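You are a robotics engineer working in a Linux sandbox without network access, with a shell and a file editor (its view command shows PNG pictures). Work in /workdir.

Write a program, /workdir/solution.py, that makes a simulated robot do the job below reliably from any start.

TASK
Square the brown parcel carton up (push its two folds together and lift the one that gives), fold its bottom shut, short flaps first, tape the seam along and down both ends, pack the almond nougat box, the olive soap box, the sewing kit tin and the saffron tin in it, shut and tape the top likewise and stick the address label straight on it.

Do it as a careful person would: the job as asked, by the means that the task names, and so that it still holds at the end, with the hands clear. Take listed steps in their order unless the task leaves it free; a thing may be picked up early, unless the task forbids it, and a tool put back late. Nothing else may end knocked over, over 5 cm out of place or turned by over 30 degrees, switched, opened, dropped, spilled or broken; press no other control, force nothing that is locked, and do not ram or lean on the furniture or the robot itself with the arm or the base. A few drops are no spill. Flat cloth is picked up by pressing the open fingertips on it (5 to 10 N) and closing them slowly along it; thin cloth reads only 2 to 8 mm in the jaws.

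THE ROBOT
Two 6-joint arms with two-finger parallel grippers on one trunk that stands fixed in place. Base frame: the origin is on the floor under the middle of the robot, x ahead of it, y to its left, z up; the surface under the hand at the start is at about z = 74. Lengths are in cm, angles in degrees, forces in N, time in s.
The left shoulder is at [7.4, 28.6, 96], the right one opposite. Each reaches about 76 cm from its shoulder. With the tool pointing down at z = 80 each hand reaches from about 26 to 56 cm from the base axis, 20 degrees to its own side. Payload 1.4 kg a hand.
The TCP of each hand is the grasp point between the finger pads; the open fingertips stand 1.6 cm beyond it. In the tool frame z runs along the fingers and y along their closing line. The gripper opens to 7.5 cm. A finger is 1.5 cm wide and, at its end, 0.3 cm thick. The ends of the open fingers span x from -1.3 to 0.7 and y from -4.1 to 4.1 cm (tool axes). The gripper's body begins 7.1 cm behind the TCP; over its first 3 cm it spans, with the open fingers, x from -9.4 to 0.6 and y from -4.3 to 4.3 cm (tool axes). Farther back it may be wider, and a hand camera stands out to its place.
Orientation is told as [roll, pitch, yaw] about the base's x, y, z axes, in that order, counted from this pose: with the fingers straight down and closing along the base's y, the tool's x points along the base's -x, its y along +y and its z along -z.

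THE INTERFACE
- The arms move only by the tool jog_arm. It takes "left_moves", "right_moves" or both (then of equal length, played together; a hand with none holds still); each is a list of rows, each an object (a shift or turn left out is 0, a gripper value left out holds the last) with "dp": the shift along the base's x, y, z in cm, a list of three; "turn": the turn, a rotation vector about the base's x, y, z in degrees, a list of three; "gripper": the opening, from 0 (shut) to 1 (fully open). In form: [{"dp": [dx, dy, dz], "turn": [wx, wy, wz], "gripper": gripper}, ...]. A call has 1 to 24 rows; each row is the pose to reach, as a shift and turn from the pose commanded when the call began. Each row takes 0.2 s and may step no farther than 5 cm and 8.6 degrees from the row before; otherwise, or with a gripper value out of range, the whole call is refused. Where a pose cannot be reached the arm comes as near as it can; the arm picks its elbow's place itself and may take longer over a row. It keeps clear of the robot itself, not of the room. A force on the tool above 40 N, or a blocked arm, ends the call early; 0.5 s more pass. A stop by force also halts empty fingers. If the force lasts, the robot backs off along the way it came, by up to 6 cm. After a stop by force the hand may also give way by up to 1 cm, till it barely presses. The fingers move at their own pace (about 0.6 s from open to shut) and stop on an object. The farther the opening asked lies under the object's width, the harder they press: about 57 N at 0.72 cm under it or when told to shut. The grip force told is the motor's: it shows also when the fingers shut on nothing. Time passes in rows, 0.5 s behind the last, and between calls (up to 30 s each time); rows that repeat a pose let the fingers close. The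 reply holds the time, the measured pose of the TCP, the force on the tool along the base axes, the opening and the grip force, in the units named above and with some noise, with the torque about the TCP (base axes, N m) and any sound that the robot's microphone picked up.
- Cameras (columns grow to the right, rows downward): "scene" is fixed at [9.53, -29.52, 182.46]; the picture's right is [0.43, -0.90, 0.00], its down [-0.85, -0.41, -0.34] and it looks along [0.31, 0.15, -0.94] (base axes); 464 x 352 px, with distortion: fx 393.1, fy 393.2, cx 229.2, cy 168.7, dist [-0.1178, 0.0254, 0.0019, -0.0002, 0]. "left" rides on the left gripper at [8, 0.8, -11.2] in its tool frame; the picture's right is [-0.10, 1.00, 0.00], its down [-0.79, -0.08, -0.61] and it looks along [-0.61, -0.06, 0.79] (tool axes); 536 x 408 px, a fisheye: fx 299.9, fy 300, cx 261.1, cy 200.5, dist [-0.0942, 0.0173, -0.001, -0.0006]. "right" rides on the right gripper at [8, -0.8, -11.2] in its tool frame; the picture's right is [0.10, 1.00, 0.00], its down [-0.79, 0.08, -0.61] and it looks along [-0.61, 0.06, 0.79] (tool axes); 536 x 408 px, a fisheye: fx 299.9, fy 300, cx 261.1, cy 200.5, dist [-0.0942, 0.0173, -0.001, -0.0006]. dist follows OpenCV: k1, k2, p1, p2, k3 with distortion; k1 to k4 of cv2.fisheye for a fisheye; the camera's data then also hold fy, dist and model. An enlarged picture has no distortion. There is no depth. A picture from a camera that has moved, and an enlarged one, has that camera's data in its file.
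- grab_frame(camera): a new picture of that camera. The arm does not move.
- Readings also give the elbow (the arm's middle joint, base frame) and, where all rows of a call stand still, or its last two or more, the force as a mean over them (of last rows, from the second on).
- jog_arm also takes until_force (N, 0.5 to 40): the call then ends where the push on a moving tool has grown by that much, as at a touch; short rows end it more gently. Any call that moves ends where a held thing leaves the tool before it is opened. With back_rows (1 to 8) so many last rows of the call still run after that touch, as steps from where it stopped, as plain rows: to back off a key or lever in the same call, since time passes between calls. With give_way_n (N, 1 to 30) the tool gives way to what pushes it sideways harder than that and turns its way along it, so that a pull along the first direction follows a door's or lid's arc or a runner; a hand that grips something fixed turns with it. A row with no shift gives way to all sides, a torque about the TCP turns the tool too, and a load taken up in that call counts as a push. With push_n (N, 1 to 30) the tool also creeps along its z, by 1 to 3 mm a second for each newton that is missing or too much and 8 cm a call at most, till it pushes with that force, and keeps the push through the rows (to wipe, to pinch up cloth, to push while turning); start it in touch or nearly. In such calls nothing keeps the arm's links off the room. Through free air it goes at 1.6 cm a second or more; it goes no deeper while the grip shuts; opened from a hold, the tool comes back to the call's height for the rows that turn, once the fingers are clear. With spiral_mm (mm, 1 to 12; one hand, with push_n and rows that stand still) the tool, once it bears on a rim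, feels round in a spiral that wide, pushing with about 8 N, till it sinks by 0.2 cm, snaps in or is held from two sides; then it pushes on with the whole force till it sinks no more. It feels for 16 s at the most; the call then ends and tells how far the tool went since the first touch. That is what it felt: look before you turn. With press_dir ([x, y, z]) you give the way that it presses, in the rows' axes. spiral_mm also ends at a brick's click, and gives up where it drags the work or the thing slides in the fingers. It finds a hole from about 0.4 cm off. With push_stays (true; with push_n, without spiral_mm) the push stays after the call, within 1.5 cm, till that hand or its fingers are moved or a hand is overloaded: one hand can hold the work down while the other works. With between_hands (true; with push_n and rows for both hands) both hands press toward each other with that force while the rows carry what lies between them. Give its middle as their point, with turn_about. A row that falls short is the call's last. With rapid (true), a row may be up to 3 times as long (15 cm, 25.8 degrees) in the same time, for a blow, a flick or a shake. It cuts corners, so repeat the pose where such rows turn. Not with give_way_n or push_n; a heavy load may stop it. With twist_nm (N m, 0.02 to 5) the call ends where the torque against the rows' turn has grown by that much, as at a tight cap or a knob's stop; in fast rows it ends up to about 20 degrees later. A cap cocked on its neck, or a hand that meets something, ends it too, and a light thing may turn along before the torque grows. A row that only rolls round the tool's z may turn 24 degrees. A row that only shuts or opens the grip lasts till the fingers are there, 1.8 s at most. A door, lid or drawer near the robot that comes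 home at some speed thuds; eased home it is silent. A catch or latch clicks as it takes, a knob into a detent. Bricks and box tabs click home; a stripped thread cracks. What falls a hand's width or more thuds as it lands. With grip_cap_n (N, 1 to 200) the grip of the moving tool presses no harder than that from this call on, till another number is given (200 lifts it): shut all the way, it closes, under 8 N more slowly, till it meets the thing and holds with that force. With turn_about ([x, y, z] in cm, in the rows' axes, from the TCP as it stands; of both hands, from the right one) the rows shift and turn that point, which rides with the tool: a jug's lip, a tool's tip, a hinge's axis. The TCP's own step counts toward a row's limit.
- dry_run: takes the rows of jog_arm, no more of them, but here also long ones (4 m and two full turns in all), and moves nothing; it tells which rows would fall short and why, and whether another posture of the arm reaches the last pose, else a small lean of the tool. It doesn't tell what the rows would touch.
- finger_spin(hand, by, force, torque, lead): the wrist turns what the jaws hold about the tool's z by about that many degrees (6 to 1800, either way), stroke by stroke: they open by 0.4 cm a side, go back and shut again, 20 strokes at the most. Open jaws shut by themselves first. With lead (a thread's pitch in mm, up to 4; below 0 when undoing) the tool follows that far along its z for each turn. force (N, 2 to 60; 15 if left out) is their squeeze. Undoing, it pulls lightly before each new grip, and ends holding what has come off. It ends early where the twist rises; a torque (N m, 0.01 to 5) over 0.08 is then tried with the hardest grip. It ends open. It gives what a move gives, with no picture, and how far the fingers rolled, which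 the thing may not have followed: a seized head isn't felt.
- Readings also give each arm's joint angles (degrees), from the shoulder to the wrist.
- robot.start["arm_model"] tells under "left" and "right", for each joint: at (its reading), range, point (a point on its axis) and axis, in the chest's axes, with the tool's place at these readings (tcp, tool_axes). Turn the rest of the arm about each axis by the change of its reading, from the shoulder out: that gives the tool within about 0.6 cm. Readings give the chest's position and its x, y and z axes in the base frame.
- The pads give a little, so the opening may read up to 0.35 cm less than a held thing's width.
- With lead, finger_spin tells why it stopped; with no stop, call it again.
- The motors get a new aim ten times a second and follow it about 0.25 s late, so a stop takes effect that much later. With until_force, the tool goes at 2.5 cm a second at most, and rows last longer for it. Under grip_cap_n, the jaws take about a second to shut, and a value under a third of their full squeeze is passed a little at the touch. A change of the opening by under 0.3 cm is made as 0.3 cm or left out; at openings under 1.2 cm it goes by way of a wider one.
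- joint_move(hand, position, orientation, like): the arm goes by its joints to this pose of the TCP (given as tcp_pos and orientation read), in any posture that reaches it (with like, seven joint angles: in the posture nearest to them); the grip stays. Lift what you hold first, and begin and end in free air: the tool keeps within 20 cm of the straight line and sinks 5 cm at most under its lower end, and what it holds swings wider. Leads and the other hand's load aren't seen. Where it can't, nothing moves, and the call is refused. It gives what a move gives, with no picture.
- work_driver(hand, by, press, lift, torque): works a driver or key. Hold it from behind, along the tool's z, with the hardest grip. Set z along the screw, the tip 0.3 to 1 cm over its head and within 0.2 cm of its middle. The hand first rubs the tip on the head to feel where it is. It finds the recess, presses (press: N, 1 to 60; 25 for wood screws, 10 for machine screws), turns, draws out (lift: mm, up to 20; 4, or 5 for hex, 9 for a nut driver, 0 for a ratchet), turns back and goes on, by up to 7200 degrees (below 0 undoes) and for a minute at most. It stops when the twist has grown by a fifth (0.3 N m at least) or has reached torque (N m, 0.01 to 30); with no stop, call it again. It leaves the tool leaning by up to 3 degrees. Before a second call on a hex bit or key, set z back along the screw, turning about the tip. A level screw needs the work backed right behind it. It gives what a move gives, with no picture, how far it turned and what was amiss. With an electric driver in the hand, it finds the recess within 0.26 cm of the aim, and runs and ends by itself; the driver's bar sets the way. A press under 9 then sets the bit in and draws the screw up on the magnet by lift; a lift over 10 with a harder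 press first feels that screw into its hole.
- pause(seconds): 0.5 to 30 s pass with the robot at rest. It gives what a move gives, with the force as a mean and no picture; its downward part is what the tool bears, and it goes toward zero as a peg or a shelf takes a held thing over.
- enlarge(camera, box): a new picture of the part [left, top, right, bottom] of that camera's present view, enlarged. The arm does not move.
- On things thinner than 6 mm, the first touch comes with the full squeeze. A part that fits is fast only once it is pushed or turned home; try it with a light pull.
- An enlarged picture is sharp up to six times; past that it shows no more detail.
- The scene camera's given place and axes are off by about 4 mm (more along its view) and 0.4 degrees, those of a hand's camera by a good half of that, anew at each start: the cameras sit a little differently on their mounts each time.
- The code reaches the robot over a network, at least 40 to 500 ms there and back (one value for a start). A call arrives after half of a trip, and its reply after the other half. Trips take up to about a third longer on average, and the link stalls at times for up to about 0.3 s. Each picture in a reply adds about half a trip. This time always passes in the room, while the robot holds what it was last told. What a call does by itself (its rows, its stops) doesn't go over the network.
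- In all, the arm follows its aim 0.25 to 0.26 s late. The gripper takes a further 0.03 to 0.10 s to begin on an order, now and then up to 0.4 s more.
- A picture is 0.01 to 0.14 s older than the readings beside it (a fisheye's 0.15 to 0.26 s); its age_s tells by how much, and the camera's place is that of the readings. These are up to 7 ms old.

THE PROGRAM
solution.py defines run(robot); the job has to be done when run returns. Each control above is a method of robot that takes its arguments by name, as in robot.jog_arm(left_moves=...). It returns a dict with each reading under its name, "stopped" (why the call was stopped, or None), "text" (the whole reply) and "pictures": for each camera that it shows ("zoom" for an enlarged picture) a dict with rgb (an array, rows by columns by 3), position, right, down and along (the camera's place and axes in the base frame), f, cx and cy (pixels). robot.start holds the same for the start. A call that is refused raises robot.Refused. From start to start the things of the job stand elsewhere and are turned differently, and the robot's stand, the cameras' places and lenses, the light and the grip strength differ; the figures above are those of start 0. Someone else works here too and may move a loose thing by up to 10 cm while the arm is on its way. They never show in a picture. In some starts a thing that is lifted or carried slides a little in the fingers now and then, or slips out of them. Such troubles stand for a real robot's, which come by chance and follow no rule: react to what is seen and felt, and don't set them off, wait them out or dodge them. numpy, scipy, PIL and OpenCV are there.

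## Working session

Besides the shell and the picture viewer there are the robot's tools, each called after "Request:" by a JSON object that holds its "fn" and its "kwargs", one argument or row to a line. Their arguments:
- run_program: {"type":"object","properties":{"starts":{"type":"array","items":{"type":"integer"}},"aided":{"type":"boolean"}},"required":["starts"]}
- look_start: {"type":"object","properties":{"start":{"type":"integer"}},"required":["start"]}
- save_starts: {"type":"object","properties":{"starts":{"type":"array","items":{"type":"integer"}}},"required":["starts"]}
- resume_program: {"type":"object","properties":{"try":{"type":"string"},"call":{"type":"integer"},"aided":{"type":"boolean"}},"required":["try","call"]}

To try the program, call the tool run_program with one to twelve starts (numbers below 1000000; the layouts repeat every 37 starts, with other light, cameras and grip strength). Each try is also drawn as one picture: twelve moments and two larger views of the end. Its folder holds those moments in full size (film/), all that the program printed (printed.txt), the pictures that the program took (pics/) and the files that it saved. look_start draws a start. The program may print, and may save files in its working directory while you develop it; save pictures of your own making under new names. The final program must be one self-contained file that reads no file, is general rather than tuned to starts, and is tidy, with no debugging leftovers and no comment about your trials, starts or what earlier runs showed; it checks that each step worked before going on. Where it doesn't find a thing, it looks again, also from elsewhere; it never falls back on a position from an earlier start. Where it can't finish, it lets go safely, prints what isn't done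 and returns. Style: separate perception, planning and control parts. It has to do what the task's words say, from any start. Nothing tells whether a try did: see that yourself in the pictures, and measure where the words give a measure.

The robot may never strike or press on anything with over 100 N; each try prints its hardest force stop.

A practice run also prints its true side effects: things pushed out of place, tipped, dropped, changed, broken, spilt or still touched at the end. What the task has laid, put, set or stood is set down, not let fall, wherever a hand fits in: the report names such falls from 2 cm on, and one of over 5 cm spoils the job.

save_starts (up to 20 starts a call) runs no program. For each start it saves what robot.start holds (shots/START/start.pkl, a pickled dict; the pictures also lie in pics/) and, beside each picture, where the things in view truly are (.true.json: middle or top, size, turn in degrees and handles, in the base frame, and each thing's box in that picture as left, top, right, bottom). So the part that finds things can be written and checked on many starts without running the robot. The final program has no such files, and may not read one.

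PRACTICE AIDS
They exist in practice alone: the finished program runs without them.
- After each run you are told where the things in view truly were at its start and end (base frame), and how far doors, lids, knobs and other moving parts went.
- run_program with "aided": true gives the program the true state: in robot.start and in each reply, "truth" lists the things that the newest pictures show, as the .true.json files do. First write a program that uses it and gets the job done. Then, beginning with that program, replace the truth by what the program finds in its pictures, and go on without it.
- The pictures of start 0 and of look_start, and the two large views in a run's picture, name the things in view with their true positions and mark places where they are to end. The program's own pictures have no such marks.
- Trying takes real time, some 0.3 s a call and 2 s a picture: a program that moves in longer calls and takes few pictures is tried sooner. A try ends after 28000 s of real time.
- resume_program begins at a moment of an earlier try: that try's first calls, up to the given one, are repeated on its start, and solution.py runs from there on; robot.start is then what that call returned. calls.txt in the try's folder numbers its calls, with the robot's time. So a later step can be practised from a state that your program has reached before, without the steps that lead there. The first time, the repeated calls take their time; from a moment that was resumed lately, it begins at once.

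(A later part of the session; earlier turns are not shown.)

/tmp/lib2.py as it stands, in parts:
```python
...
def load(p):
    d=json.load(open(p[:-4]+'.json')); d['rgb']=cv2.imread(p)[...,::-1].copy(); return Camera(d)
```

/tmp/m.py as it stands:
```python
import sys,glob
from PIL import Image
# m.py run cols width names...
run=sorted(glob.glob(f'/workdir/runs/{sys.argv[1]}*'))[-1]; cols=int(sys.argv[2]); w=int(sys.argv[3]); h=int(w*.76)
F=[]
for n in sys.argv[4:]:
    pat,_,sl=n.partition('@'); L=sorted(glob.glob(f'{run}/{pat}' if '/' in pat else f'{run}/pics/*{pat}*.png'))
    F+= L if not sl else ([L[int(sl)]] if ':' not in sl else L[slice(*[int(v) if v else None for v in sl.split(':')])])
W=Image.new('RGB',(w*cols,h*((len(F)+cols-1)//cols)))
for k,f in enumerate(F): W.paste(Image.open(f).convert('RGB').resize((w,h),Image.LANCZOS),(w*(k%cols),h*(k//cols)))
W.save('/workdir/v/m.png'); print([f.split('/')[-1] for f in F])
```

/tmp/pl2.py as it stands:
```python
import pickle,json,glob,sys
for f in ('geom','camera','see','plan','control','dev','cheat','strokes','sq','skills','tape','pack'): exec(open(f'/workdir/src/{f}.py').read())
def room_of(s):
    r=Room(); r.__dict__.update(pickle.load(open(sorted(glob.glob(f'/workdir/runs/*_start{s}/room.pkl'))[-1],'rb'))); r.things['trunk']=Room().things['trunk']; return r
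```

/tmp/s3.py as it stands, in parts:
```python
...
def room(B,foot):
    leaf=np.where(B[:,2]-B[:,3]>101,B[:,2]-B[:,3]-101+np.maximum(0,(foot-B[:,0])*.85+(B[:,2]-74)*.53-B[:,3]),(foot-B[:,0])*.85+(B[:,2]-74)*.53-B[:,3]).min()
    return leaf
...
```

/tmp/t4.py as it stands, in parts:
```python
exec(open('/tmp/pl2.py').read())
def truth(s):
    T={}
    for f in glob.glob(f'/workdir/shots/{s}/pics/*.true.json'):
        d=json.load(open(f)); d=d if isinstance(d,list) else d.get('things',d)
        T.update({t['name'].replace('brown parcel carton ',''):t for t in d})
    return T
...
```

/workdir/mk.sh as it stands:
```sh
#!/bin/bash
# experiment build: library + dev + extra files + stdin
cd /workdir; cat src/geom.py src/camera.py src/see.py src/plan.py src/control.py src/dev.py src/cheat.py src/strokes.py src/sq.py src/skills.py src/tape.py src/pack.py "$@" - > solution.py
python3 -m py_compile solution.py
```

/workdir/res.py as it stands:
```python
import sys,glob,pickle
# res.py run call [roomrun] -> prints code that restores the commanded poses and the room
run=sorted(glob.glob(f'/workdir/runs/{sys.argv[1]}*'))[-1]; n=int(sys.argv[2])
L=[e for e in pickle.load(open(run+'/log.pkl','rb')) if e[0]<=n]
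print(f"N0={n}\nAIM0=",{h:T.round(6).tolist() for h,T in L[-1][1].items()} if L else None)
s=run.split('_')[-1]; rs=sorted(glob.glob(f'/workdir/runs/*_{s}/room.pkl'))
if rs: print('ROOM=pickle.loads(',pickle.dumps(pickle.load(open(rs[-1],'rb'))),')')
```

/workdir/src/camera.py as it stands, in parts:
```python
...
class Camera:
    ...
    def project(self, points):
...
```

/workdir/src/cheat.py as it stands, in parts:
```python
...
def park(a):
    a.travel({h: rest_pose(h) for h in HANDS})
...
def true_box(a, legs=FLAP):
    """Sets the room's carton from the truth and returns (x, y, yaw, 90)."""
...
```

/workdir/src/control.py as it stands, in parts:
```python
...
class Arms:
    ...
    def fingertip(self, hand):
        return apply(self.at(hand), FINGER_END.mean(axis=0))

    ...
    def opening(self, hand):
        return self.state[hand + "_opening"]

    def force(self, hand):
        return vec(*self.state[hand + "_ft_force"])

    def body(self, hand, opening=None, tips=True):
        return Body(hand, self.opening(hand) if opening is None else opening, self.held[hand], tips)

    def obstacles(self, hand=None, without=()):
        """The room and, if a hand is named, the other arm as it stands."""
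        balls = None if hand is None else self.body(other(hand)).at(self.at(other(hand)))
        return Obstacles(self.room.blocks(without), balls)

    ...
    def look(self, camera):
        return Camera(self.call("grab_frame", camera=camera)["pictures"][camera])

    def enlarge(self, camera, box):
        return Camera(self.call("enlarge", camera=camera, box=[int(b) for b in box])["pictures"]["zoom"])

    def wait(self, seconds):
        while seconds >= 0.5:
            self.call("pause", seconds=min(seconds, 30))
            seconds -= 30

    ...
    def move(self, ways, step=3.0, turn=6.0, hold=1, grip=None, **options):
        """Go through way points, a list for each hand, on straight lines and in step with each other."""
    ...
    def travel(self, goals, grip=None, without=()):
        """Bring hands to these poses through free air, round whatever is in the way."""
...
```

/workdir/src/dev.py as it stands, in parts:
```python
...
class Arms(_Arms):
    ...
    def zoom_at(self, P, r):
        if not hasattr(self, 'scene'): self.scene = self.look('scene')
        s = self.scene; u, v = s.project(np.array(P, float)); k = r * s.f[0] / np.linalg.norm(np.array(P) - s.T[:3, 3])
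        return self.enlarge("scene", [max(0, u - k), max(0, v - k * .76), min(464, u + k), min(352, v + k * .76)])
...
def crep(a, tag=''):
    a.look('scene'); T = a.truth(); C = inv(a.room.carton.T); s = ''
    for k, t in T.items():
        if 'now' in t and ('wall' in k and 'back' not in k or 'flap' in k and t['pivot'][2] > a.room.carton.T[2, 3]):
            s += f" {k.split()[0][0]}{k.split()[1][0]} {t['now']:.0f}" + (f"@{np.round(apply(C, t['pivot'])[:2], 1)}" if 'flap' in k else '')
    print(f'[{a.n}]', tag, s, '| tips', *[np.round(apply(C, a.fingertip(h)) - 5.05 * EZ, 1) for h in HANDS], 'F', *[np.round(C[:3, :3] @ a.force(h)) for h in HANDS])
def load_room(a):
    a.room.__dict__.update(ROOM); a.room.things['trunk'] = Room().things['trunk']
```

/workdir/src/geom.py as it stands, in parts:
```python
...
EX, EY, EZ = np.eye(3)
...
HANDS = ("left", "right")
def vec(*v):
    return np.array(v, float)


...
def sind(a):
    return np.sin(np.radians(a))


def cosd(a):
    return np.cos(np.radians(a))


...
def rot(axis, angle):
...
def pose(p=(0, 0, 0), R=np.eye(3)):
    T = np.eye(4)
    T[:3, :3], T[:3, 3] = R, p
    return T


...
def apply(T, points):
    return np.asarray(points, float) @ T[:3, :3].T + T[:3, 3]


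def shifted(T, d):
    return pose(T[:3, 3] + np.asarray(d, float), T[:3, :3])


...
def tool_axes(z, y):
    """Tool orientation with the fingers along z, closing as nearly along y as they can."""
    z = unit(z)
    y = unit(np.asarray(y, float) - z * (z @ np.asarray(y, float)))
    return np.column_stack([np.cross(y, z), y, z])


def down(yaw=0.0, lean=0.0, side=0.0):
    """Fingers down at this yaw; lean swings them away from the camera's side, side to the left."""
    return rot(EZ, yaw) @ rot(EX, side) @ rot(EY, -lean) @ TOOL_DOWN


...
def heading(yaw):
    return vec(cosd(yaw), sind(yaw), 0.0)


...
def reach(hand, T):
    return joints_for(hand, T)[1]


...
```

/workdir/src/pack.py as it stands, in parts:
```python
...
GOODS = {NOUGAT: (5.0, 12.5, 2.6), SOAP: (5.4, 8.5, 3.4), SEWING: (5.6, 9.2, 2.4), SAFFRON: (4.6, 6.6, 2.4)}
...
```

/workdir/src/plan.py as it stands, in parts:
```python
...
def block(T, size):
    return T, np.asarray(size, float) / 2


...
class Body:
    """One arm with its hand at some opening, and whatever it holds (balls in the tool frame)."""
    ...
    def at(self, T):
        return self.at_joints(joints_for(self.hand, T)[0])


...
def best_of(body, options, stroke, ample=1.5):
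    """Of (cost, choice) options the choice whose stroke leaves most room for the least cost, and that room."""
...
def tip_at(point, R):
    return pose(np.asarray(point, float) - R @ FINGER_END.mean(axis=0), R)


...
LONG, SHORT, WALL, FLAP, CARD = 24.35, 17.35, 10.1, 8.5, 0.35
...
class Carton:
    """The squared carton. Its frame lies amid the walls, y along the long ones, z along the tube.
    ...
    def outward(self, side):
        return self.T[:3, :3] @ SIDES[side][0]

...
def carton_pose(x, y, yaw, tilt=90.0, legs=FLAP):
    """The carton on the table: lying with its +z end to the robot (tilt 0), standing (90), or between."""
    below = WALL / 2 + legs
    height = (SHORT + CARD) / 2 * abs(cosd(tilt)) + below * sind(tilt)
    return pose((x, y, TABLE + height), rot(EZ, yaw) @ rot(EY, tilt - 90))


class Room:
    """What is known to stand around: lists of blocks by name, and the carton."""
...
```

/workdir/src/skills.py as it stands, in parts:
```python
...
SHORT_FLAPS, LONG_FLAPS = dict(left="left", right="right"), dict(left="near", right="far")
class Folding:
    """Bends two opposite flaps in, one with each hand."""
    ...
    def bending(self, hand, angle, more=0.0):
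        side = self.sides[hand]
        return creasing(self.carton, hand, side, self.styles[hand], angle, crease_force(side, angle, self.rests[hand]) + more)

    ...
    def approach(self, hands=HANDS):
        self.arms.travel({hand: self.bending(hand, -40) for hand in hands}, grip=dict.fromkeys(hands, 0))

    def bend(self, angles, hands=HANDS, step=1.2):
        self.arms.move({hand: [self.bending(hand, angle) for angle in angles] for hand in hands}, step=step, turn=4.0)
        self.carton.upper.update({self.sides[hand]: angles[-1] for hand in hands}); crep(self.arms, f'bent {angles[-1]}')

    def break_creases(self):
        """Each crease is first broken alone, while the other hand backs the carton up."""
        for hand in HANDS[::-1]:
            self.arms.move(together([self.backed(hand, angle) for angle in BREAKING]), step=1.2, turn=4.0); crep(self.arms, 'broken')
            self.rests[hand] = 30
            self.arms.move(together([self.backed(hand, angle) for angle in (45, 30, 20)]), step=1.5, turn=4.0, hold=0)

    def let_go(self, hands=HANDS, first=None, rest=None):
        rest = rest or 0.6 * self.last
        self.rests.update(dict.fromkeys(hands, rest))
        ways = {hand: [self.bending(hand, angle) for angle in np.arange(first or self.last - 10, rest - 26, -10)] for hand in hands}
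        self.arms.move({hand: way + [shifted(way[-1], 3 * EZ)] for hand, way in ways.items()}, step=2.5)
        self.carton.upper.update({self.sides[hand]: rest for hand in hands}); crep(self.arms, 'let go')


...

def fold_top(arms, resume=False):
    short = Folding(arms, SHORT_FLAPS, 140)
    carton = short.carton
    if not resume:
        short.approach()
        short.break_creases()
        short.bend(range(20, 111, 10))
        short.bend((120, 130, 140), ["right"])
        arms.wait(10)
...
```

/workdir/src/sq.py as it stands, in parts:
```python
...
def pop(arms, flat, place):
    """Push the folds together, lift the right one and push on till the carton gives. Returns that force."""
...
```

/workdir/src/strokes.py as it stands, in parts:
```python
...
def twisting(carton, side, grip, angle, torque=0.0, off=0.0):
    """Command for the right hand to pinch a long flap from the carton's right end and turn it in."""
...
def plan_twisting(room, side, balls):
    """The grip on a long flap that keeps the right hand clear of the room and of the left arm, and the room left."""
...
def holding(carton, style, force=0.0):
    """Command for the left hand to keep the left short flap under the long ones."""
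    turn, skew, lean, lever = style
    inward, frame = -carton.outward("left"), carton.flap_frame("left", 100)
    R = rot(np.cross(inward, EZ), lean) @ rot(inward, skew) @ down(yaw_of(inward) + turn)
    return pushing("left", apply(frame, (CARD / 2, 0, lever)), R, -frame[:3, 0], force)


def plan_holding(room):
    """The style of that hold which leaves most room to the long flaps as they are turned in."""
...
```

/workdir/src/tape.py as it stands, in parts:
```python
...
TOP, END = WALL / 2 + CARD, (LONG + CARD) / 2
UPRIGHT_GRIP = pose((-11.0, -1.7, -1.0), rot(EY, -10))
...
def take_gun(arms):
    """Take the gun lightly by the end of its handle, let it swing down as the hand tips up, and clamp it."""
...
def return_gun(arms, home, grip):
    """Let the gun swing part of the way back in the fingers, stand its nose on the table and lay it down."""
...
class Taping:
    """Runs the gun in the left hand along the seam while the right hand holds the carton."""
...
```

```bash
cd /workdir && python3 - <<'EOF'
p='/workdir/src/skills.py'; s=open(p).read()
i=s.index('def fold_top(')
s=s[:i]+'''def twist_in(arms, side):
    """Pinch a long flap and turn it in till its crease has given."""
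    carton = arms.room.carton
    grip, spare = plan_twisting(arms.room, side, arms.body("left").at(arms.at("left"))); print(side, grip, spare)
    arms.travel({"right": twisting(carton, side, grip, 0, off=6)}, grip={"right": 4.0})
    arms.move({"right": [twisting(carton, side, grip, 0)]}, step=1.5)
    arms.grip("right", 0, 200, hold=4); crep(arms, f'pinched {arms.opening("right")}')
    arms.move({"right": [twisting(carton, side, grip, angle, 55) for angle in range(10, 61, 10)]}, step=1.2, turn=4.0, hold=8); crep(arms, 'twisted')
    arms.move({"right": [twisting(carton, side, grip, 40)]}, step=1.2, turn=4.0)
    arms.grip("right", 2.5)
    arms.move({"right": [twisting(carton, side, grip, 40, off=6)]})
    carton.upper[side] = 37


def fold_top(arms, resume=False):
    short = Folding(arms, SHORT_FLAPS, 140)
    carton = short.carton
    if not resume:
        short.approach()
        short.break_creases()
        short.bend(range(20, 111, 10))
        short.bend((120, 130, 140), ["right"])
        arms.wait(10)
        short.let_go(["right"], rest=95)
    style, spare = plan_holding(arms.room); print('hold', style, spare)
    arms.move({"left": [holding(carton, style, 7)]}, step=1.2, turn=4.0); crep(arms, 'holds')
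    twist_in(arms, "far")
    twist_in(arms, "near")
    free = shifted(holding(carton, style), 2 * EZ)
    arms.move({"left": [free, shifted(free, 8 * EZ + 4 * carton.outward("left"))]}, step=2); crep(arms, 'out')
    long = Folding(arms, LONG_FLAPS, 100)
    long.rests.update(left=30, right=30)
    arms.travel({hand: long.bending(hand, 5) for hand in HANDS}, grip=dict.fromkeys(HANDS, 0))
    long.bend(range(20, 101, 10))
    arms.wait(8)
    long.let_go(rest=53)
'''
open(p,'w').write(s)
EOF
python3 res.py 117_start7 243 > /tmp/r.py; ./mk.sh /tmp/r.py <<'EOF'
def run(robot):
    a=Arms(robot,Room()); load_room(a)
    for k in GOODS: a.room.things.pop(k)
    a.room.carton=Carton(carton_pose(42.2,1,-45.6,90,CARD),0,90); a.room.carton.upper.update(left=110,right=95)
    fold_top(a,True); true_box(a,CARD)
    if min(t['now'] for k,t in a.truth().items() if 'top flap' in k)<35: return
    home=a.room.gun; t=Taping(a,take_gun(a)); t.run(); a.zoom_at(a.room.carton.T[:3,3],20)
    return_gun(a,home,UPRIGHT_GRIP); park(a); true_box(a,CARD); a.zoom_at(a.room.carton.T[:3,3],20)
EOF
```

```text
(no output)
```

Request:
{"fn": "resume_program", "kwargs": {
  "try": "117_start7",
  "call": 243,
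  "aided": true
}}

```text
start 7: the program ran to its end; ended at 772 s after 99 calls; force stops 0; side effects: none; picture: runs/121_start7/film.png
truly, at the start (base frame, cm): brown parcel carton middle [46.0, 4.5, 74.2], turned -90.0 degrees; almond nougat box middle [60.4, -43.7, 75.3], turned -1.0 degrees; brown parcel carton inside top [41.5, 4.5, 82.8], turned -90.0 degrees; olive soap box middle [39.0, -31.2, 75.7], turned -88.0 degrees; sewing kit tin middle [51.2, -30.5, 75.2], turned -71.0 degrees; saffron tin middle [36.4, -46.7, 75.2], turned -98.0 degrees; address label middle [50.5, 42.5, 81.5], turned -90.0 degrees; drawer front panel middle [38.3, -70.0, 77.6], turned -90.0 degrees; softener insert middle [42.5, -53.6, 75.9], turned -87.0 degrees; label feeder middle [53.1, 42.5, 77.7], turned -90.0 degrees; liquid detergent gate middle [55.0, -54.0, 76.8], turned -85.0 degrees; red tape gun middle [49.4, 26.5, 76.9], turned 0.0 degrees; soap drawer body middle [54.6, -70.0, 76.4], turned -90.0 degrees; bleach insert middle [41.5, -85.9, 75.9], turned -94.0 degrees; brown parcel carton left bottom flap middle [37.0, 8.0, 74.9], turned to 0.0 degrees (shut 90.0, open 0.0); brown parcel carton left wall middle [46.0, 8.0, 74.9], turned to 2.0 degrees (shut 90.0, open 0.0)
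truly, at the end (base frame, cm): brown parcel carton middle [49.5, -5.9, 79.2], turned -137.0 degrees; olive soap box middle [47.7, -1.3, 76.3], turned -45.0 degrees; sewing kit tin middle [42.7, 4.3, 78.5], turned -47.0 degrees; saffron tin middle [47.4, -1.3, 79.2], turned -46.0 degrees; address label middle [50.5, 42.5, 81.5], turned -90.0 degrees; brown parcel carton back top flap middle [41.1, 4.1, 84.3], turned to 90.2 degrees (shut 90.0, open 0.0); brown parcel carton back wall middle [38.2, 7.2, 79.2], turned to 87.9 degrees (shut 90.0, open 0.0); softener insert middle [42.5, -53.6, 75.9], turned -87.0 degrees; drawer front panel middle [38.3, -70.0, 77.6], turned -90.0 degrees; red tape gun middle [48.4, 26.1, 76.9], turned -4.0 degrees; brown parcel carton left top flap middle [49.5, 6.1, 83.9], turned to 90.0 degrees (shut 90.0, open 0.0); label feeder middle [53.1, 42.5, 77.7], turned -90.0 degrees; brown parcel carton right top flap middle [38.1, -4.9, 82.9], turned to 104.0 degrees (shut 90.0, open 0.0); brown parcel carton back bottom flap middle [41.1, 4.1, 74.2], turned to 90.0 degrees (shut 90.0, open 0.0); brown parcel carton left wall middle [52.8, 9.0, 79.2], turned to 92.1 degrees (shut 90.0, open 0.0)
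truly, parts that move: brown parcel carton left bottom flap turns from 90 (shut) to 0 (open) degrees: 0 at the start, 0 to 89.7 on the way, 89.7 at the end; brown parcel carton left wall turns from 90 (shut) to 0 (open) degrees: 2 at the start, 2 to 92.2 on the way, 92.1 at the end; brown parcel carton left top flap turns from 90 (shut) to 0 (open) degrees: 112.3 at the start, 88.3 to 112.3 on the way, 90 at the end; brown parcel carton right top flap turns from 90 (shut) to 0 (open) degrees: 104.2 at the start, 104 to 104.2 on the way, 104 at the end; brown parcel carton front top flap turns from 90 (shut) to 0 (open) degrees: 1.4 at the start, 0 to 90.3 on the way, 90.3 at the end; brown parcel carton back top flap turns from 90 (shut) to 0 (open) degrees: 1.1 at the start, -1.7 to 90.3 on the way, 90.2 at the end; brown parcel carton back wall turns from 90 (shut) to 0 (open) degrees: 89.2 at the start, 87.8 to 89.2 on the way, 87.9 at the end; brown parcel carton back bottom flap turns from 90 (shut) to 0 (open) degrees: 90 at the start, 90 to 90 on the way, 90 at the end
2.] lw 91 ft 43@[10.  -0.8] bt -2@[-7.4  0.5] rt 104@[  0.6 -12.4] rw 91 | tips [ 0.2  5.1 -1.3] [-8.5 -8.7  5.4] F [-3. -2.  4.] [-1. -2.  1.]
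[262] twisted  lt 100@[ 2.5 13.2] rt 104@[  1.2 -11.1] lw 92 ft 32@[10.5  0.3] bt 47@[-6.7  1.8] rw 92 | tips [ 3.1  6.1 -0.7] [-3.6 -8.1  4.4] F [4. 1. 7.] [ -3. -11.  16.]
  !! reach 265 left -21.1 [ 25.  64.  14. 109.  71. -96.]
  SHORT 266 left  row 4 (row 4: joint 4 at its end (1 is at the shoulder); short by 0.6 cm and 0.0 degrees)
[267] out  lt 91@[ 1.7 13.2] ft 31@[10.   0.4] bt 24@[-7.2  1.5] lw 92 rt 104@[  1.1 -11.3] rw 92 | tips [1.5 5.8 2.4] [ -3.3 -13.6   6.3] F [-6. -4. -2.] [ 0.  2. -1.]
styles {'left': (0, 0, 45, 35), 'right': (-80, -25, 35, 35)} 2.0
[271] bent 100  bt 90@[-7.2  1.5] ft 90@[10.   0.4] rt 104@[  1.1 -11.3] lt 90@[ 1.7 13.2] rw 92 lw 92 | tips [-2.  -0.2  0.7] [3.1 0.7 0.6] F [-5.  0. 14.] [ 2. -1. 13.]
[274] let go  bt 53@[-7.2  1.5] ft 53@[10.   0.4] rt 104@[  1.1 -11.3] lt 89@[ 1.7 13.2] rw 92 lw 92 | tips [-6.  -0.2  8.6] [5.2 0.7 9.8] F [ 2.  0. -2.] [-1. -2.  0.]
true box 43.9 0.6 -48.1
[283] hangs grip [-10.4  -1.6  -1.4] rv [-0.3 -5.4 -5.9] o 2.2 15.1
taping (3, (0, 30)) 7 [ 0.28  0.76 -0.58] [3.2 3.3 1. ]
[292] -12 6 -90 -44 0 s -17.7 n -0.5 z -5.5 g -48 side 0 [('f', 87, [8.6, -0.2]), ('b', 90, [-8.7, 0.2])]
[295] -12 6 -90 -44 0 s -16.4 n -0.3 z -6.2 g -45 side 0 
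[297] -12 0 -90 -44 5 s -13.6 n -0.4 z -1.6 g -44 side -0  rip snap rip
[299] -11 0 0 -32 6 s -11.2 n -0.4 z 0.9 g -33 side -0 [('f', 90, [8.6, -0.2]), ('b', 90, [-8.7, 0.2])] rip
[301] -3 0 0 -22 6 s -3.5 n -0.1 z 0.9 g -21 side 0  rip rip
[306] 4 0 0 -2 6 s 3.3 n 0.5 z 0.8 g -0 side 1  rip rip
[308] 12 0 0 20 6 s 10.5 n 0.6 z 0.9 g 24 side 1  rip rip rip
  HEARD 309 snap
[310] 16 0 0 26 5 s 14.3 n -2.5 z -3.8 g 31 side -4  snap
[312] 12 4 90 47 0 s 15.8 n 1.3 z -5.6 g 51 side 2 
[315] 12 4 90 47 0 s 16.8 n -0.0 z -5.3 g 46 side -0 
[317] 12 6 90 47 5 s 13.5 n -0.4 z -5.6 g 47 side -1  rip rip snap rip
  HEARD 318 snap
[319] 12 -9 90 15 0 s 16.5 n -1.1 z 8.3 g 13 side -3  snap
[321] -8 0 0 -8 0 s -7.3 n -1.3 z 8.5 g -13 side -3 
[327]  grip [-10.2  -1.8  -1.4] rv [-0.3 -6.  -5.6] o 2.19 52.2
[330] back grip [-10.   -1.7  -1.4] rv [ 1.2 39.3 -3.5] o 2.2 17.3
[333] nose grip [-10.6  -1.7  -1.1] rv [ 1.2 39.8 -3.2] o 2.19 51.9
[62.6  27.55 74.  ] [64.7 26.5 74. ]
[335] 45 grip [-10.4  -2.   -0.5] rv [-0.4 85.3  0.5] o 2.2 16.9
[337] 0 grip [-9.8 -1.9  0.2] rv [ -7.1 179.5   0. ] o 2.19 17.0
true box 44.0 0.8 -48.2
```

```bash
cd /workdir && head -12 runs/121_start7/printed.txt | cut -c1-260; ls runs/121_start7/pics | grep zoom; python3 /tmp/m.py 121 2 700 'pics/*zoom.png' 'film/*.png@10:12'
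```

```text
styles {'left': (20, 25, 35, 35), 'right': (0, 0, 45, 35)} 0.2
hold (15, 0, 20, 6) 0.06757746032820128
[245] holds  lt 112@[-0.1 12.1] lw 91 rt 104@[  0.1 -12.3] ft 1@[ 8.7 -0.1] bt 1@[-8.7 -0. ] rw 91 | tips [-0.6  4.8 -2.4] [-0.  -4.9  5.5] F [-5. -3.  2.] [-1. -1. -2.]
far (70, -6, -1) 0.07790258511681378
[249] pinched 0.27  lt 112@[-0.1 12.2] ft 0@[ 8.7 -0.1] lw 91 rt 104@[  0.1 -12.2] bt 1@[-8.6  0.1] rw 91 | tips [-0.6  4.9 -2.4] [ 8.4 -4.5  5.7] F [-3. -1.  3.] [ 1. -2.  1.]
[252] twisted  lt 111@[ 1.9 12. ] rt 104@[  0.6 -12.4] ft 60@[ 9.9 -0.7] lw 91 bt 1@[-7.4  0.4] rw 91 | tips [-1.6  4.9 -2.3] [ 4.5 -4.8  3. ] F [-2. -1.  2.] [1. 2. 1.]
near (60, -10, 1) 0.413959286737564
[259] pinched 0.29  lt 103@[ 2. 12.] lw 91 ft 43@[10.  -0.8] bt -2@[-7.4  0.5] rt 104@[  0.6 -12.4] rw 91 | tips [ 0.2  5.1 -1.3] [-8.5 -8.7  5.4] F [-3. -2.  4.] [-1. -2.  1.]
[262] twisted  lt 100@[ 2.5 13.2] rt 104@[  1.2 -11.1] lw 92 ft 32@[10.5  0.3] bt 47@[-6.7  1.8] rw 92 | tips [ 3.1  6.1 -0.7] [-3.6 -8.1  4.4] F [4. 1. 7.] [ -3. -11.  16.]
  !! reach 265 left -21.1 [ 25.  64.  14. 109.  71. -96.]
  SHORT 266 left  row 4 (row 4: joint 4 at its end (1 is at the shoulder); short by 0.6 cm and 0.0 degrees)
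[267] out  lt 91@[ 1.7 13.2] ft 31@[10.   0.4] bt 24@[-7.2  1.5] lw 92 rt 104@[  1.1 -11.3] rw 92 | tips [1.5 5.8 2.4] [ -3.3 -13.6   6.3] F [-6. -4. -2.] [ 0.  2. -1.]
376_zoom.json
376_zoom.png
393_zoom.json
393_zoom.png
['376_zoom.png', '393_zoom.png', '10_760s.png', '11_772s.png']
```

View /workdir/v/m.png

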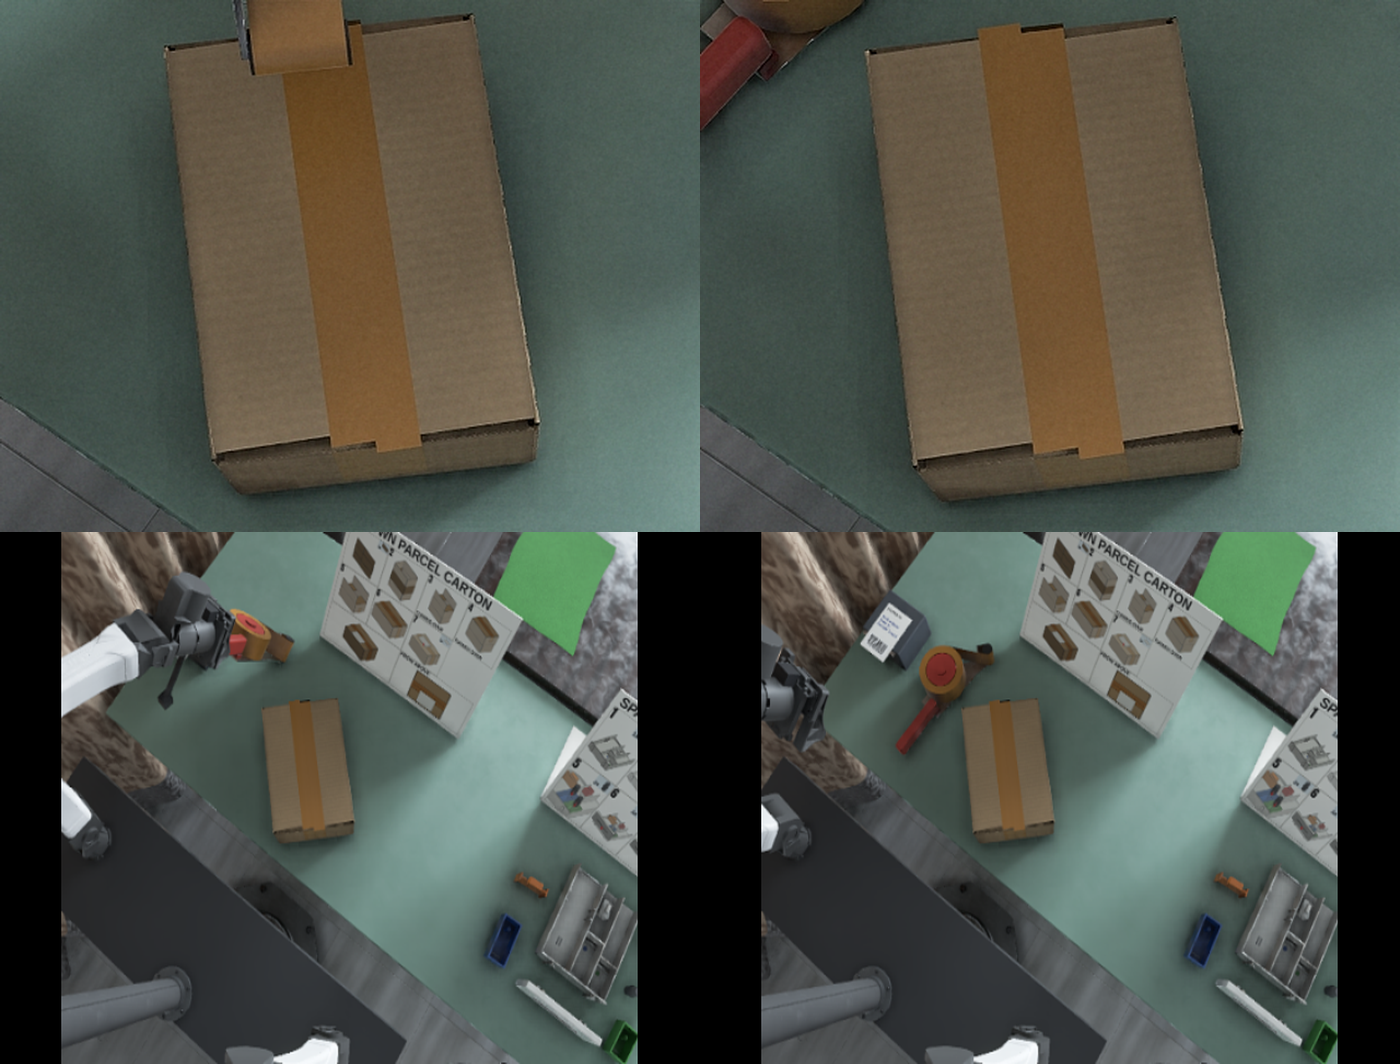

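```bash
cd /workdir
tail -2 runs/121_start7/calls.txt; cat /tmp/t4.py | head -8; cat > /tmp/t7.py <<'EOF'
exec(open('/tmp/pl2.py').read())
def truth(s):
    T={}
    for f in glob.glob(f'/workdir/shots/{s}/pics/*.true.json'):
        d=json.load(open(f)); d=d if isinstance(d,list) else d.get('things',d)
        for t in d: T[t['name'].replace('brown parcel carton ','')]=t
    return T
for s in range(37):
    T=truth(s); l=T.get('address label'); f=T.get('label feeder'); g=T.get('red tape gun')
    if not l: print(s,'none', f and f['centre']); continue
    L=pose(l['centre'],rot(EZ,l['yaw']+90)); out=[]
    for psi in (0,20,40,60):
        best=None
        for p in range(0,80,5):
            if any(reach('left',tip_at(apply(L,(-2,0,0)),L[:3,:3]@tool_axes(heading(psi)*cosd(p)-EZ*sind(p),fl*(EZ*cosd(p)+heading(psi)*sind(p))))@pose((0,0,-3)))>3 for fl in (1,-1)): best=p;break
        out.append(best)
    print(s,l['centre'],l['yaw'],l.get('size'),f and np.round(vec(*f['centre'])-l['centre'],1),g and g['centre'][:2],out)
EOF
python3 /tmp/t7.py
```

```text
341 771.4 s grab_frame
342 771.5 s enlarge
exec(open('/tmp/pl2.py').read())
def truth(s):
    T={}
    for f in glob.glob(f'/workdir/shots/{s}/pics/*.true.json'):
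        d=json.load(open(f)); d=d if isinstance(d,list) else d.get('things',d)
        T.update({t['name'].replace('brown parcel carton ',''):t for t in d})
    return T
if __name__=='__main__':
0 [46.9, 41.8, 81.5] -83.0 [7.6, 11.4, 0.0] None None [25, 25, 15, 5]
1 [58.0, 37.4, 81.5] -93.0 [7.6, 11.4, 0.0] None [47.0, 22.3] [15, 15, 10, 0]
2 [45.5, 52.5, 81.5] -90.0 [7.6, 11.4, 0.0] None [44.4, 36.5] [10, 20, 20, 10]
3 [57.9, 49.3, 81.5] -112.0 [7.6, 11.4, 0.0] None None [0, 5, 15, 10]
4 [50.4, 31.7, 81.5] -70.0 [7.6, 11.4, 0.0] None [40.0, 14.9] [20, 10, 5, 25]
5 [51.4, 46.4, 81.5] -69.0 [7.6, 11.4, 0.0] [ 2.4  0.9 -3.8] [51.1, 30.4] [20, 15, 5, 5]
6 [36.8, 36.8, 81.5] -91.0 [7.6, 11.4, 0.0] [ 2.6  0.  -3.8] [47.6, 21.9] [40, 45, 15, 5]
7 [50.5, 42.5, 81.5] -90.0 [7.6, 11.4, 0.0] [ 2.6  0.  -3.8] [49.4, 26.5] [20, 20, 15, 5]
8 [55.6, 33.1, 81.5] -90.0 [7.6, 11.4, 0.0] None [54.8, 17.5] [20, 15, 5, 0]
9 [46.7, 39.0, 81.5] -98.0 [7.6, 11.4, 0.0] [ 2.6 -0.4 -3.8] [47.7, 20.4] [20, 25, 20, 10]
10 [42.2, 49.2, 81.5] -95.0 [7.6, 11.4, 0.0] [ 2.6 -0.2 -3.8] [41.8, 32.2] [10, 20, 25, 15]
11 [47.3, 32.0, 81.5] -92.0 [7.6, 11.4, 0.0] [ 2.6 -0.1 -3.8] [46.7, 16.1] [25, 20, 10, 5]
12 [39.0, 35.5, 81.5] -86.0 [7.6, 11.4, 0.0] [ 2.6  0.2 -3.8] [44.9, 20.9] [40, 35, 10, 0]
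13 [41.8, 48.1, 81.5] -89.0 [7.6, 11.4, 0.0] None [40.9, 30.9] [15, 25, 25, 10]
14 [44.2, 52.5, 81.5] -76.0 [7.6, 11.4, 0.0] None None [20, 25, 15, 5]
15 [55.8, 36.7, 81.5] -76.0 [7.6, 11.4, 0.0] [ 2.6  0.6 -3.8] [43.4, 21.7] [20, 10, 5, 5]
16 [46.3, 48.6, 81.5] -115.0 [7.6, 11.4, 0.0] None [45.6, 31.1] [5, 10, 20, 20]
17 [61.8, 37.8, 81.5] -107.0 [7.6, 11.4, 0.0] None [59.8, 18.6] [5, 10, 10, 5]
18 [40.5, 47.5, 81.5] -90.0 [7.6, 11.4, 0.0] None [39.4, 31.5] [15, 25, 25, 15]
19 [50.7, 47.4, 81.5] -81.0 [7.6, 11.4, 0.0] None [39.7, 30.9] [20, 20, 10, 5]
20 [53.7, 47.0, 81.5] -74.0 [7.6, 11.4, 0.0] None None [20, 15, 5, 0]
21 [41.9, 43.1, 81.5] -95.0 [7.6, 11.4, 0.0] None [51.5, 25.7] [15, 25, 25, 10]
22 [32.8, 36.0, 81.5] -89.0 [7.6, 11.4, 0.0] None [36.3, 21.6] [45, 50, 10, 0]
23 [39.9, 42.9, 81.5] -82.0 [7.6, 11.4, 0.0] [ 2.6  0.4 -3.8] [52.1, 27.4] [25, 35, 15, 5]
24 [50.1, 46.4, 81.5] -82.0 [7.6, 11.4, 0.0] None [46.4, 30.9] [20, 20, 10, 5]
25 [39.7, 41.5, 81.5] -69.0 [7.6, 11.4, 0.0] None [43.4, 26.1] [40, 20, 5, 5]
26 [39.3, 38.4, 81.5] -81.0 [7.6, 11.4, 0.0] [ 2.6  0.4 -3.8] [40.7, 21.7] [40, 30, 10, 0]
27 [45.5, 37.5, 81.5] -90.0 [7.6, 11.4, 0.0] [ 2.6  0.  -3.8] [44.4, 21.5] [25, 25, 15, 5]
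28 [56.8, 42.1, 81.5] -70.0 [7.6, 11.4, 0.0] None None [15, 10, 0, 5]
29 [37.3, 31.7, 81.5] -92.0 [7.6, 11.4, 0.0] [ 2.6 -0.1 -3.8] [45.6, 16.0] [45, 40, 10, 0]
30 [55.5, 42.5, 81.5] -90.0 [7.6, 11.4, 0.0] None [54.4, 26.5] [15, 15, 10, 5]
31 [41.2, 34.2, 81.5] -112.0 [7.6, 11.4, 0.0] [ 2.4 -1.  -3.8] [52.3, 16.0] [15, 30, 35, 15]
32 [48.5, 41.2, 81.5] -89.0 [7.6, 11.4, 0.0] None [45.4, 25.9] [20, 25, 15, 5]
33 [40.5, 47.5, 81.5] -90.0 [7.6, 11.4, 0.0] None [39.4, 31.5] [15, 25, 25, 15]
34 [34.6, 41.6, 81.5] -73.0 [7.6, 11.4, 0.0] None [37.7, 27.0] [45, 40, 10, 0]
35 [52.8, 54.4, 81.5] -85.0 [7.6, 11.4, 0.0] None None [10, 15, 10, 5]
36 [36.7, 33.4, 81.5] -96.0 [7.6, 11.4, 0.0] None [46.5, 15.9] [40, 45, 15, 5]
```

```bash
cd /workdir && cat >> src/plan.py <<'EOF'


CAMERA_PLACE = vec(8, 0, -11.2)


def viewing(target, distance, bearing, pitch):
    """TCP pose whose camera looks at the target from this distance, along this bearing and pitched down."""
    along = heading(bearing) * cosd(pitch) - EZ * sind(pitch)
    R = down(bearing, 127.7 - pitch)
    return pose(np.asarray(target, float) - distance * along - R @ CAMERA_PLACE, R)
EOF
python3 res.py 121_start7 342 > /tmp/r.py; ./mk.sh /tmp/r.py <<'EOF'
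def run(robot):
    a=Arms(robot,Room()); load_room(a)
    for k in GOODS: a.room.things.pop(k)
    a.room.carton=c=Carton(carton_pose(44,.8,-48.2,90,CARD),90,90)
    def view(hand,target,bearings,r):
        ob=a.obstacles(hand)
        opts=[(abs(b-bearings[0])/60+abs(p-40)/60+d/60,(d,b,p)) for b in bearings for p in (25,35,45,55,65,75) for d in (24,28,33,38)]
        ch,sp=best_of(a.body(hand),opts,lambda o:[(viewing(target,*o),ob)]); print(hand,ch,sp)
        a.travel({hand:viewing(target,*ch)}); cam=a.look(hand); u,v=cam.project(target); k=r*300/ch[0]
        a.enlarge(hand,[max(u-k,0),max(v-k*.76,0),min(u+k,535),min(v+k*.76,407)])
    view('right',apply(c.T,(0,-12.3,0)),(42,20,60),11)
    view('left',vec(48,42.5,80),(60,40,80),10)
    print(a.truth().get('address label'),a.truth().get('label feeder'))
    view('left',apply(c.T,(0,12.3,0)),(-120,-100,-80,-65),11)
    park(a)
EOF
python3 - <<'EOF'
exec(open('/tmp/pl2.py').read())
T=viewing((50,0,80),25,20,40); print(T[:3,:3]@vec(-.61,0,.79), heading(20)*cosd(40)-EZ*sind(40), T[:3,3])
EOF
```

```text
[0.76 0.28 0.58] [ 0.72  0.26 -0.64] [ 42.82  -2.61 103.61]
```

```bash
cd /workdir && sed -i 's/127.7 - pitch/52.3 - pitch/' src/plan.py solution.py && python3 - <<'EOF'
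exec(open('/tmp/pl2.py').read())
T=viewing((50,0,80),25,20,40); print(T[:3,:3]@vec(-.61,0,.79), heading(20)*cosd(40)-EZ*sind(40), T[:3,3])
EOF
```

```text
[ 0.72  0.26 -0.64] [ 0.72  0.26 -0.64] [41.59 -3.06 86.83]
```

Request:
{"fn": "resume_program", "kwargs": {
  "try": "121_start7",
  "call": 342,
  "aided": true
}}

```text
start 7: the program ran to its end; ended at 797 s after 13 calls; force stops 0; side effects: none; picture: runs/122_start7/film.png
truly, at the start (base frame, cm): brown parcel carton middle [46.0, 4.5, 74.2], turned -90.0 degrees; almond nougat box middle [60.4, -43.7, 75.3], turned -1.0 degrees; brown parcel carton inside top [41.5, 4.5, 82.8], turned -90.0 degrees; olive soap box middle [39.0, -31.2, 75.7], turned -88.0 degrees; sewing kit tin middle [51.2, -30.5, 75.2], turned -71.0 degrees; saffron tin middle [36.4, -46.7, 75.2], turned -98.0 degrees; address label middle [50.5, 42.5, 81.5], turned -90.0 degrees; drawer front panel middle [38.3, -70.0, 77.6], turned -90.0 degrees; softener insert middle [42.5, -53.6, 75.9], turned -87.0 degrees; label feeder middle [53.1, 42.5, 77.7], turned -90.0 degrees; liquid detergent gate middle [55.0, -54.0, 76.8], turned -85.0 degrees; red tape gun middle [49.4, 26.5, 76.9], turned 0.0 degrees; soap drawer body middle [54.6, -70.0, 76.4], turned -90.0 degrees; bleach insert middle [41.5, -85.9, 75.9], turned -94.0 degrees; brown parcel carton left bottom flap middle [37.0, 8.0, 74.9], turned to 0.0 degrees (shut 90.0, open 0.0); brown parcel carton left wall middle [46.0, 8.0, 74.9], turned to 2.0 degrees (shut 90.0, open 0.0)
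truly, at the end (base frame, cm): address label middle [50.5, 42.5, 81.5], turned -90.0 degrees; brown parcel carton back top flap middle [41.1, 4.1, 84.3], turned to 90.2 degrees (shut 90.0, open 0.0); brown parcel carton back wall middle [38.2, 7.2, 79.2], turned to 87.9 degrees (shut 90.0, open 0.0); softener insert middle [42.5, -53.6, 75.9], turned -87.0 degrees; drawer front panel middle [38.3, -70.0, 77.6], turned -90.0 degrees; red tape gun middle [48.4, 26.1, 76.9], turned -4.0 degrees; brown parcel carton left top flap middle [49.5, 6.1, 83.9], turned to 90.0 degrees (shut 90.0, open 0.0); label feeder middle [53.1, 42.5, 77.7], turned -90.0 degrees; brown parcel carton right top flap middle [38.1, -4.9, 82.9], turned to 104.0 degrees (shut 90.0, open 0.0); brown parcel carton back bottom flap middle [41.1, 4.1, 74.2], turned to 90.0 degrees (shut 90.0, open 0.0); brown parcel carton left wall middle [52.8, 9.0, 79.2], turned to 92.1 degrees (shut 90.0, open 0.0)
truly, parts that move: brown parcel carton left bottom flap turns from 90 (shut) to 0 (open) degrees: 0 at the start, 0 to 89.7 on the way, 89.7 at the end; brown parcel carton left wall turns from 90 (shut) to 0 (open) degrees: 2 at the start, 2 to 92.2 on the way, 92.1 at the end; brown parcel carton left top flap turns from 90 (shut) to 0 (open) degrees: 112.3 at the start, 88.3 to 112.3 on the way, 90 at the end; brown parcel carton right top flap turns from 90 (shut) to 0 (open) degrees: 104.2 at the start, 104 to 104.2 on the way, 104 at the end; brown parcel carton front top flap turns from 90 (shut) to 0 (open) degrees: 1.4 at the start, 0 to 90.3 on the way, 90.3 at the end; brown parcel carton back top flap turns from 90 (shut) to 0 (open) degrees: 1.1 at the start, -1.7 to 90.3 on the way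, 90.2 at the end; brown parcel carton back wall turns from 90 (shut) to 0 (open) degrees: 89.2 at the start, 87.8 to 89.2 on the way, 87.9 at the end; brown parcel carton back bottom flap turns from 90 (shut) to 0 (open) degrees: 90 at the start, 90 to 90 on the way, 90 at the end
right (24, 42, 35) 6.8
left (24, 60, 35) 3.152543425521828
{'name': 'address label', 'centre': [50.5, 42.5, 81.5], 'size': [7.6, 11.4, 0.0], 'yaw': -90.0, 'tilt': 0, 'foot_top_z': [81.4, 81.6]} {'name': 'label feeder', 'centre': [53.1, 42.5, 77.7], 'size': [12.0, 11.8, 7.5], 'yaw': -90.0, 'tilt': 0, 'foot_top_z': [74.0, 81.5]}
left (24, -100, 35) 2.5925559030719825
```

```bash
cd /workdir && python3 /tmp/m.py 122 3 536 'pics/*.png'
```

```text
['399_zoom.png', '402_right.png', '403_zoom.png', '405_left.png', '406_zoom.png', '409_left.png', '410_zoom.png']
```

View /workdir/v/m.png

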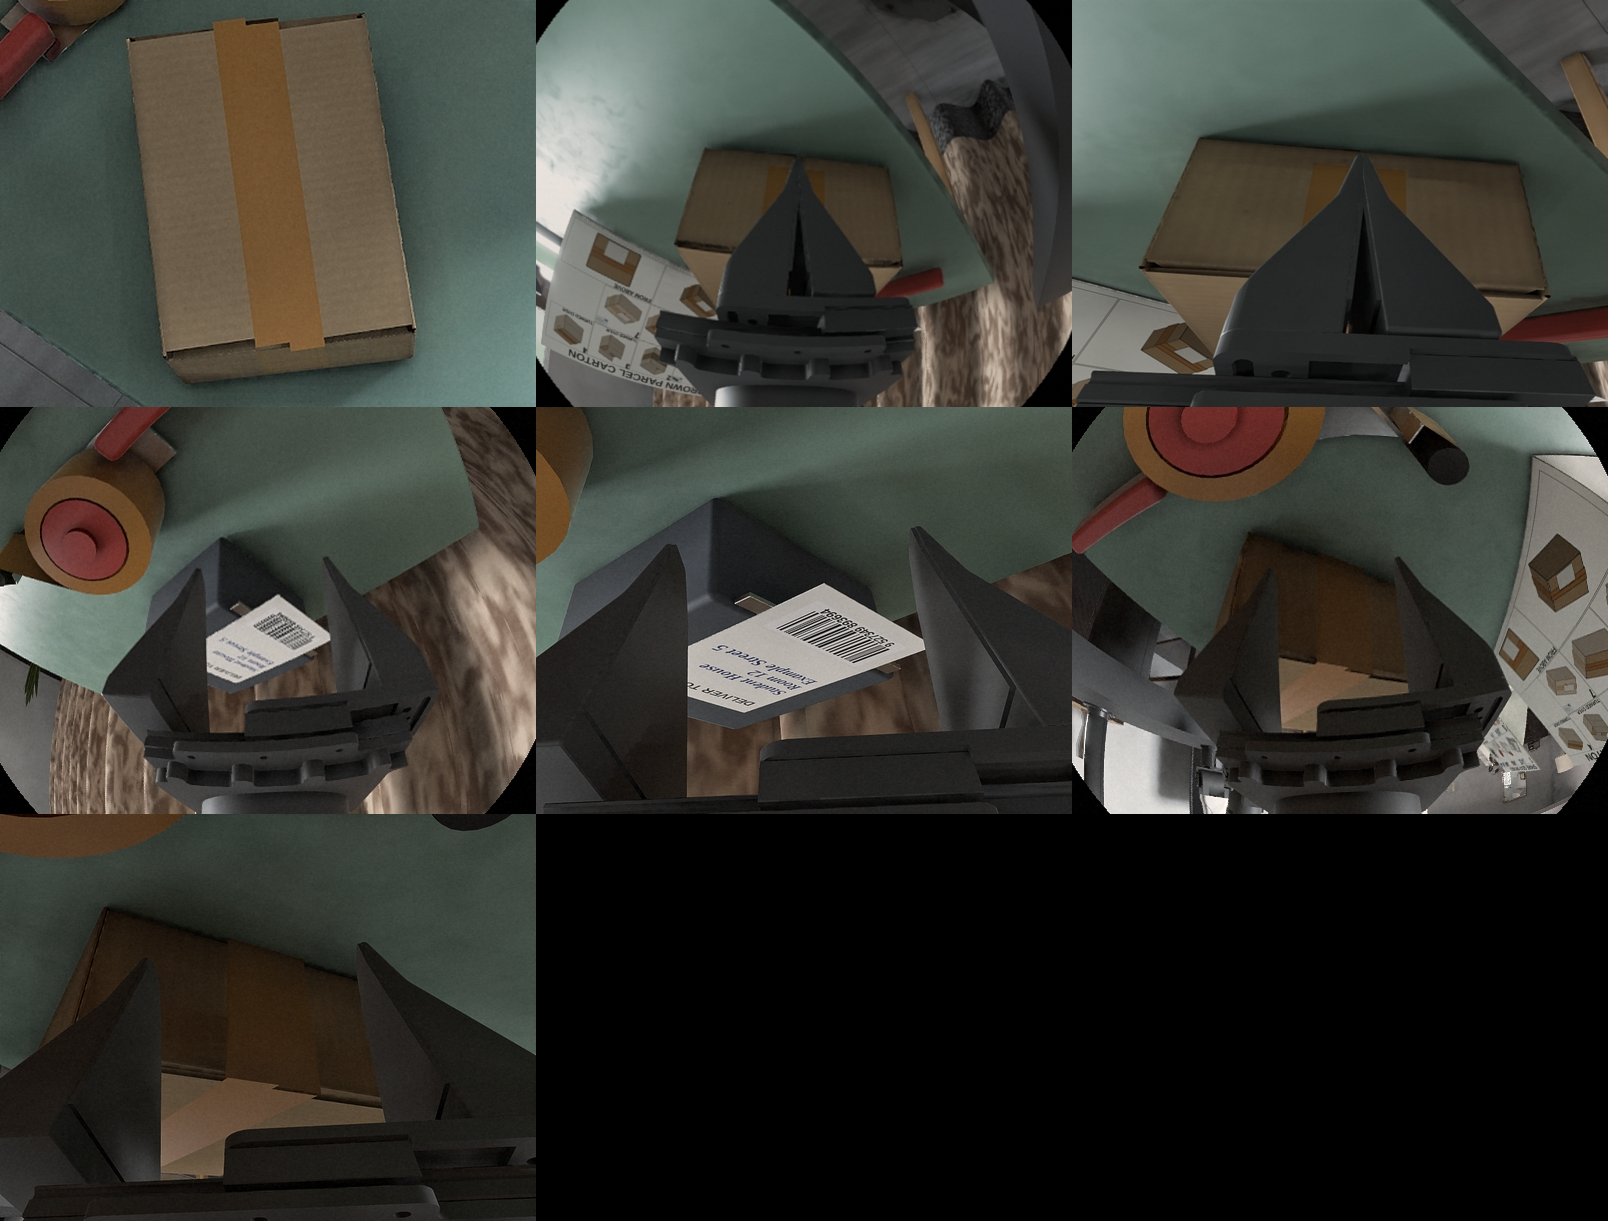

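```bash
cd /workdir
python3 - <<'EOF'
p='/workdir/src/plan.py'; s=open(p).read()
i=s.index('def viewing(')
s=s[:i]+'''def viewing(target, distance, bearing, pitch):
    """TCP pose whose camera sees the target, past the fingertips, from this distance, bearing and pitch."""
    along = heading(bearing) * cosd(pitch) - EZ * sind(pitch)
    R = down(bearing, 72 - pitch)
    return pose(np.asarray(target, float) - distance * along - R @ CAMERA_PLACE, R)
'''
open(p,'w').write(s)
EOF
cat > src/label.py <<'EOF'


# --------------------------------------------------------------------------------------
# The label. Its frame lies in its middle, x along its length away from the end that overhangs
# --------------------------------------------------------------------------------------

LABEL = vec(11.4, 7.6)


def label_grip(label, aside, turn, pitch, flip):
    """TCP pose with the jaws above and below the label's free end."""
    z = heading(turn) * cosd(pitch) - EZ * sind(pitch)
    return label @ tip_at((1.6 - LABEL[0] / 2, aside, 0), tool_axes(z, flip * EZ))
EOF
sed -i 's#src/pack.py "#src/pack.py src/label.py "#' mk.sh; sed -i "s/'pack')/'pack','label')/" /tmp/pl2.py
python3 res.py 121_start7 342 > /tmp/r.py; ./mk.sh /tmp/r.py <<'EOF'
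def lrep(a,tag,r=9):
    a.look('scene'); t=a.truth().get('address label'); print(f'[{a.n}]',tag,t and {k:v for k,v in t.items() if k!='name'},'tip',np.round(a.fingertip('left'),1),a.opening('left'),np.round(a.force('left')),*a.heard); a.heard=[]
def run(robot):
    a=Arms(robot,Room()); load_room(a)
    for k in GOODS: a.room.things.pop(k)
    a.room.carton=c=Carton(carton_pose(44,.8,-48.2,90,CARD),90,90)
    L=pose((50.5,42.5,81.5)); a.room.things['feeder']=[block(L@pose((2.8,0,-3.8)),(11.8,12,7.5))]
    ob=a.obstacles('left',('feeder',))
    opts=[(abs(t)/100+p/40,(0,t,p,f)) for t in (0,20,40) for p in (10,15,20,25,30) for f in (1,-1)]
    ch,sp=best_of(Body('left',3),opts,lambda o:[(label_grip(L,*o)@pose((0,0,-d)),ob) for d in (0,4)],1); print(ch,sp)
    G=label_grip(L,*ch)
    a.travel({'left':shifted(G,(-4,0,0))},grip={'left':3}); a.look('left')
    a.move({'left':[G]},step=1,hold=2); lrep(a,'at'); a.look('left')
    a.grip('left',0,200,hold=4); lrep(a,'shut'); a.look('left')
    a.move({'left':[shifted(G,(-1,0,1.5))]},step=.7); lrep(a,'1'); a.look('left')
    a.move({'left':[shifted(G,(-1,0,5))]},step=.7); lrep(a,'2'); a.look('left')
    a.move({'left':[shifted(G,(0,0,13))]},step=1); lrep(a,'3'); a.look('left'); a.zoom_at(a.fingertip('left'),12)
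    a.zoom_at((77,-14,81),9)
EOF
```

```text
(no output)
```

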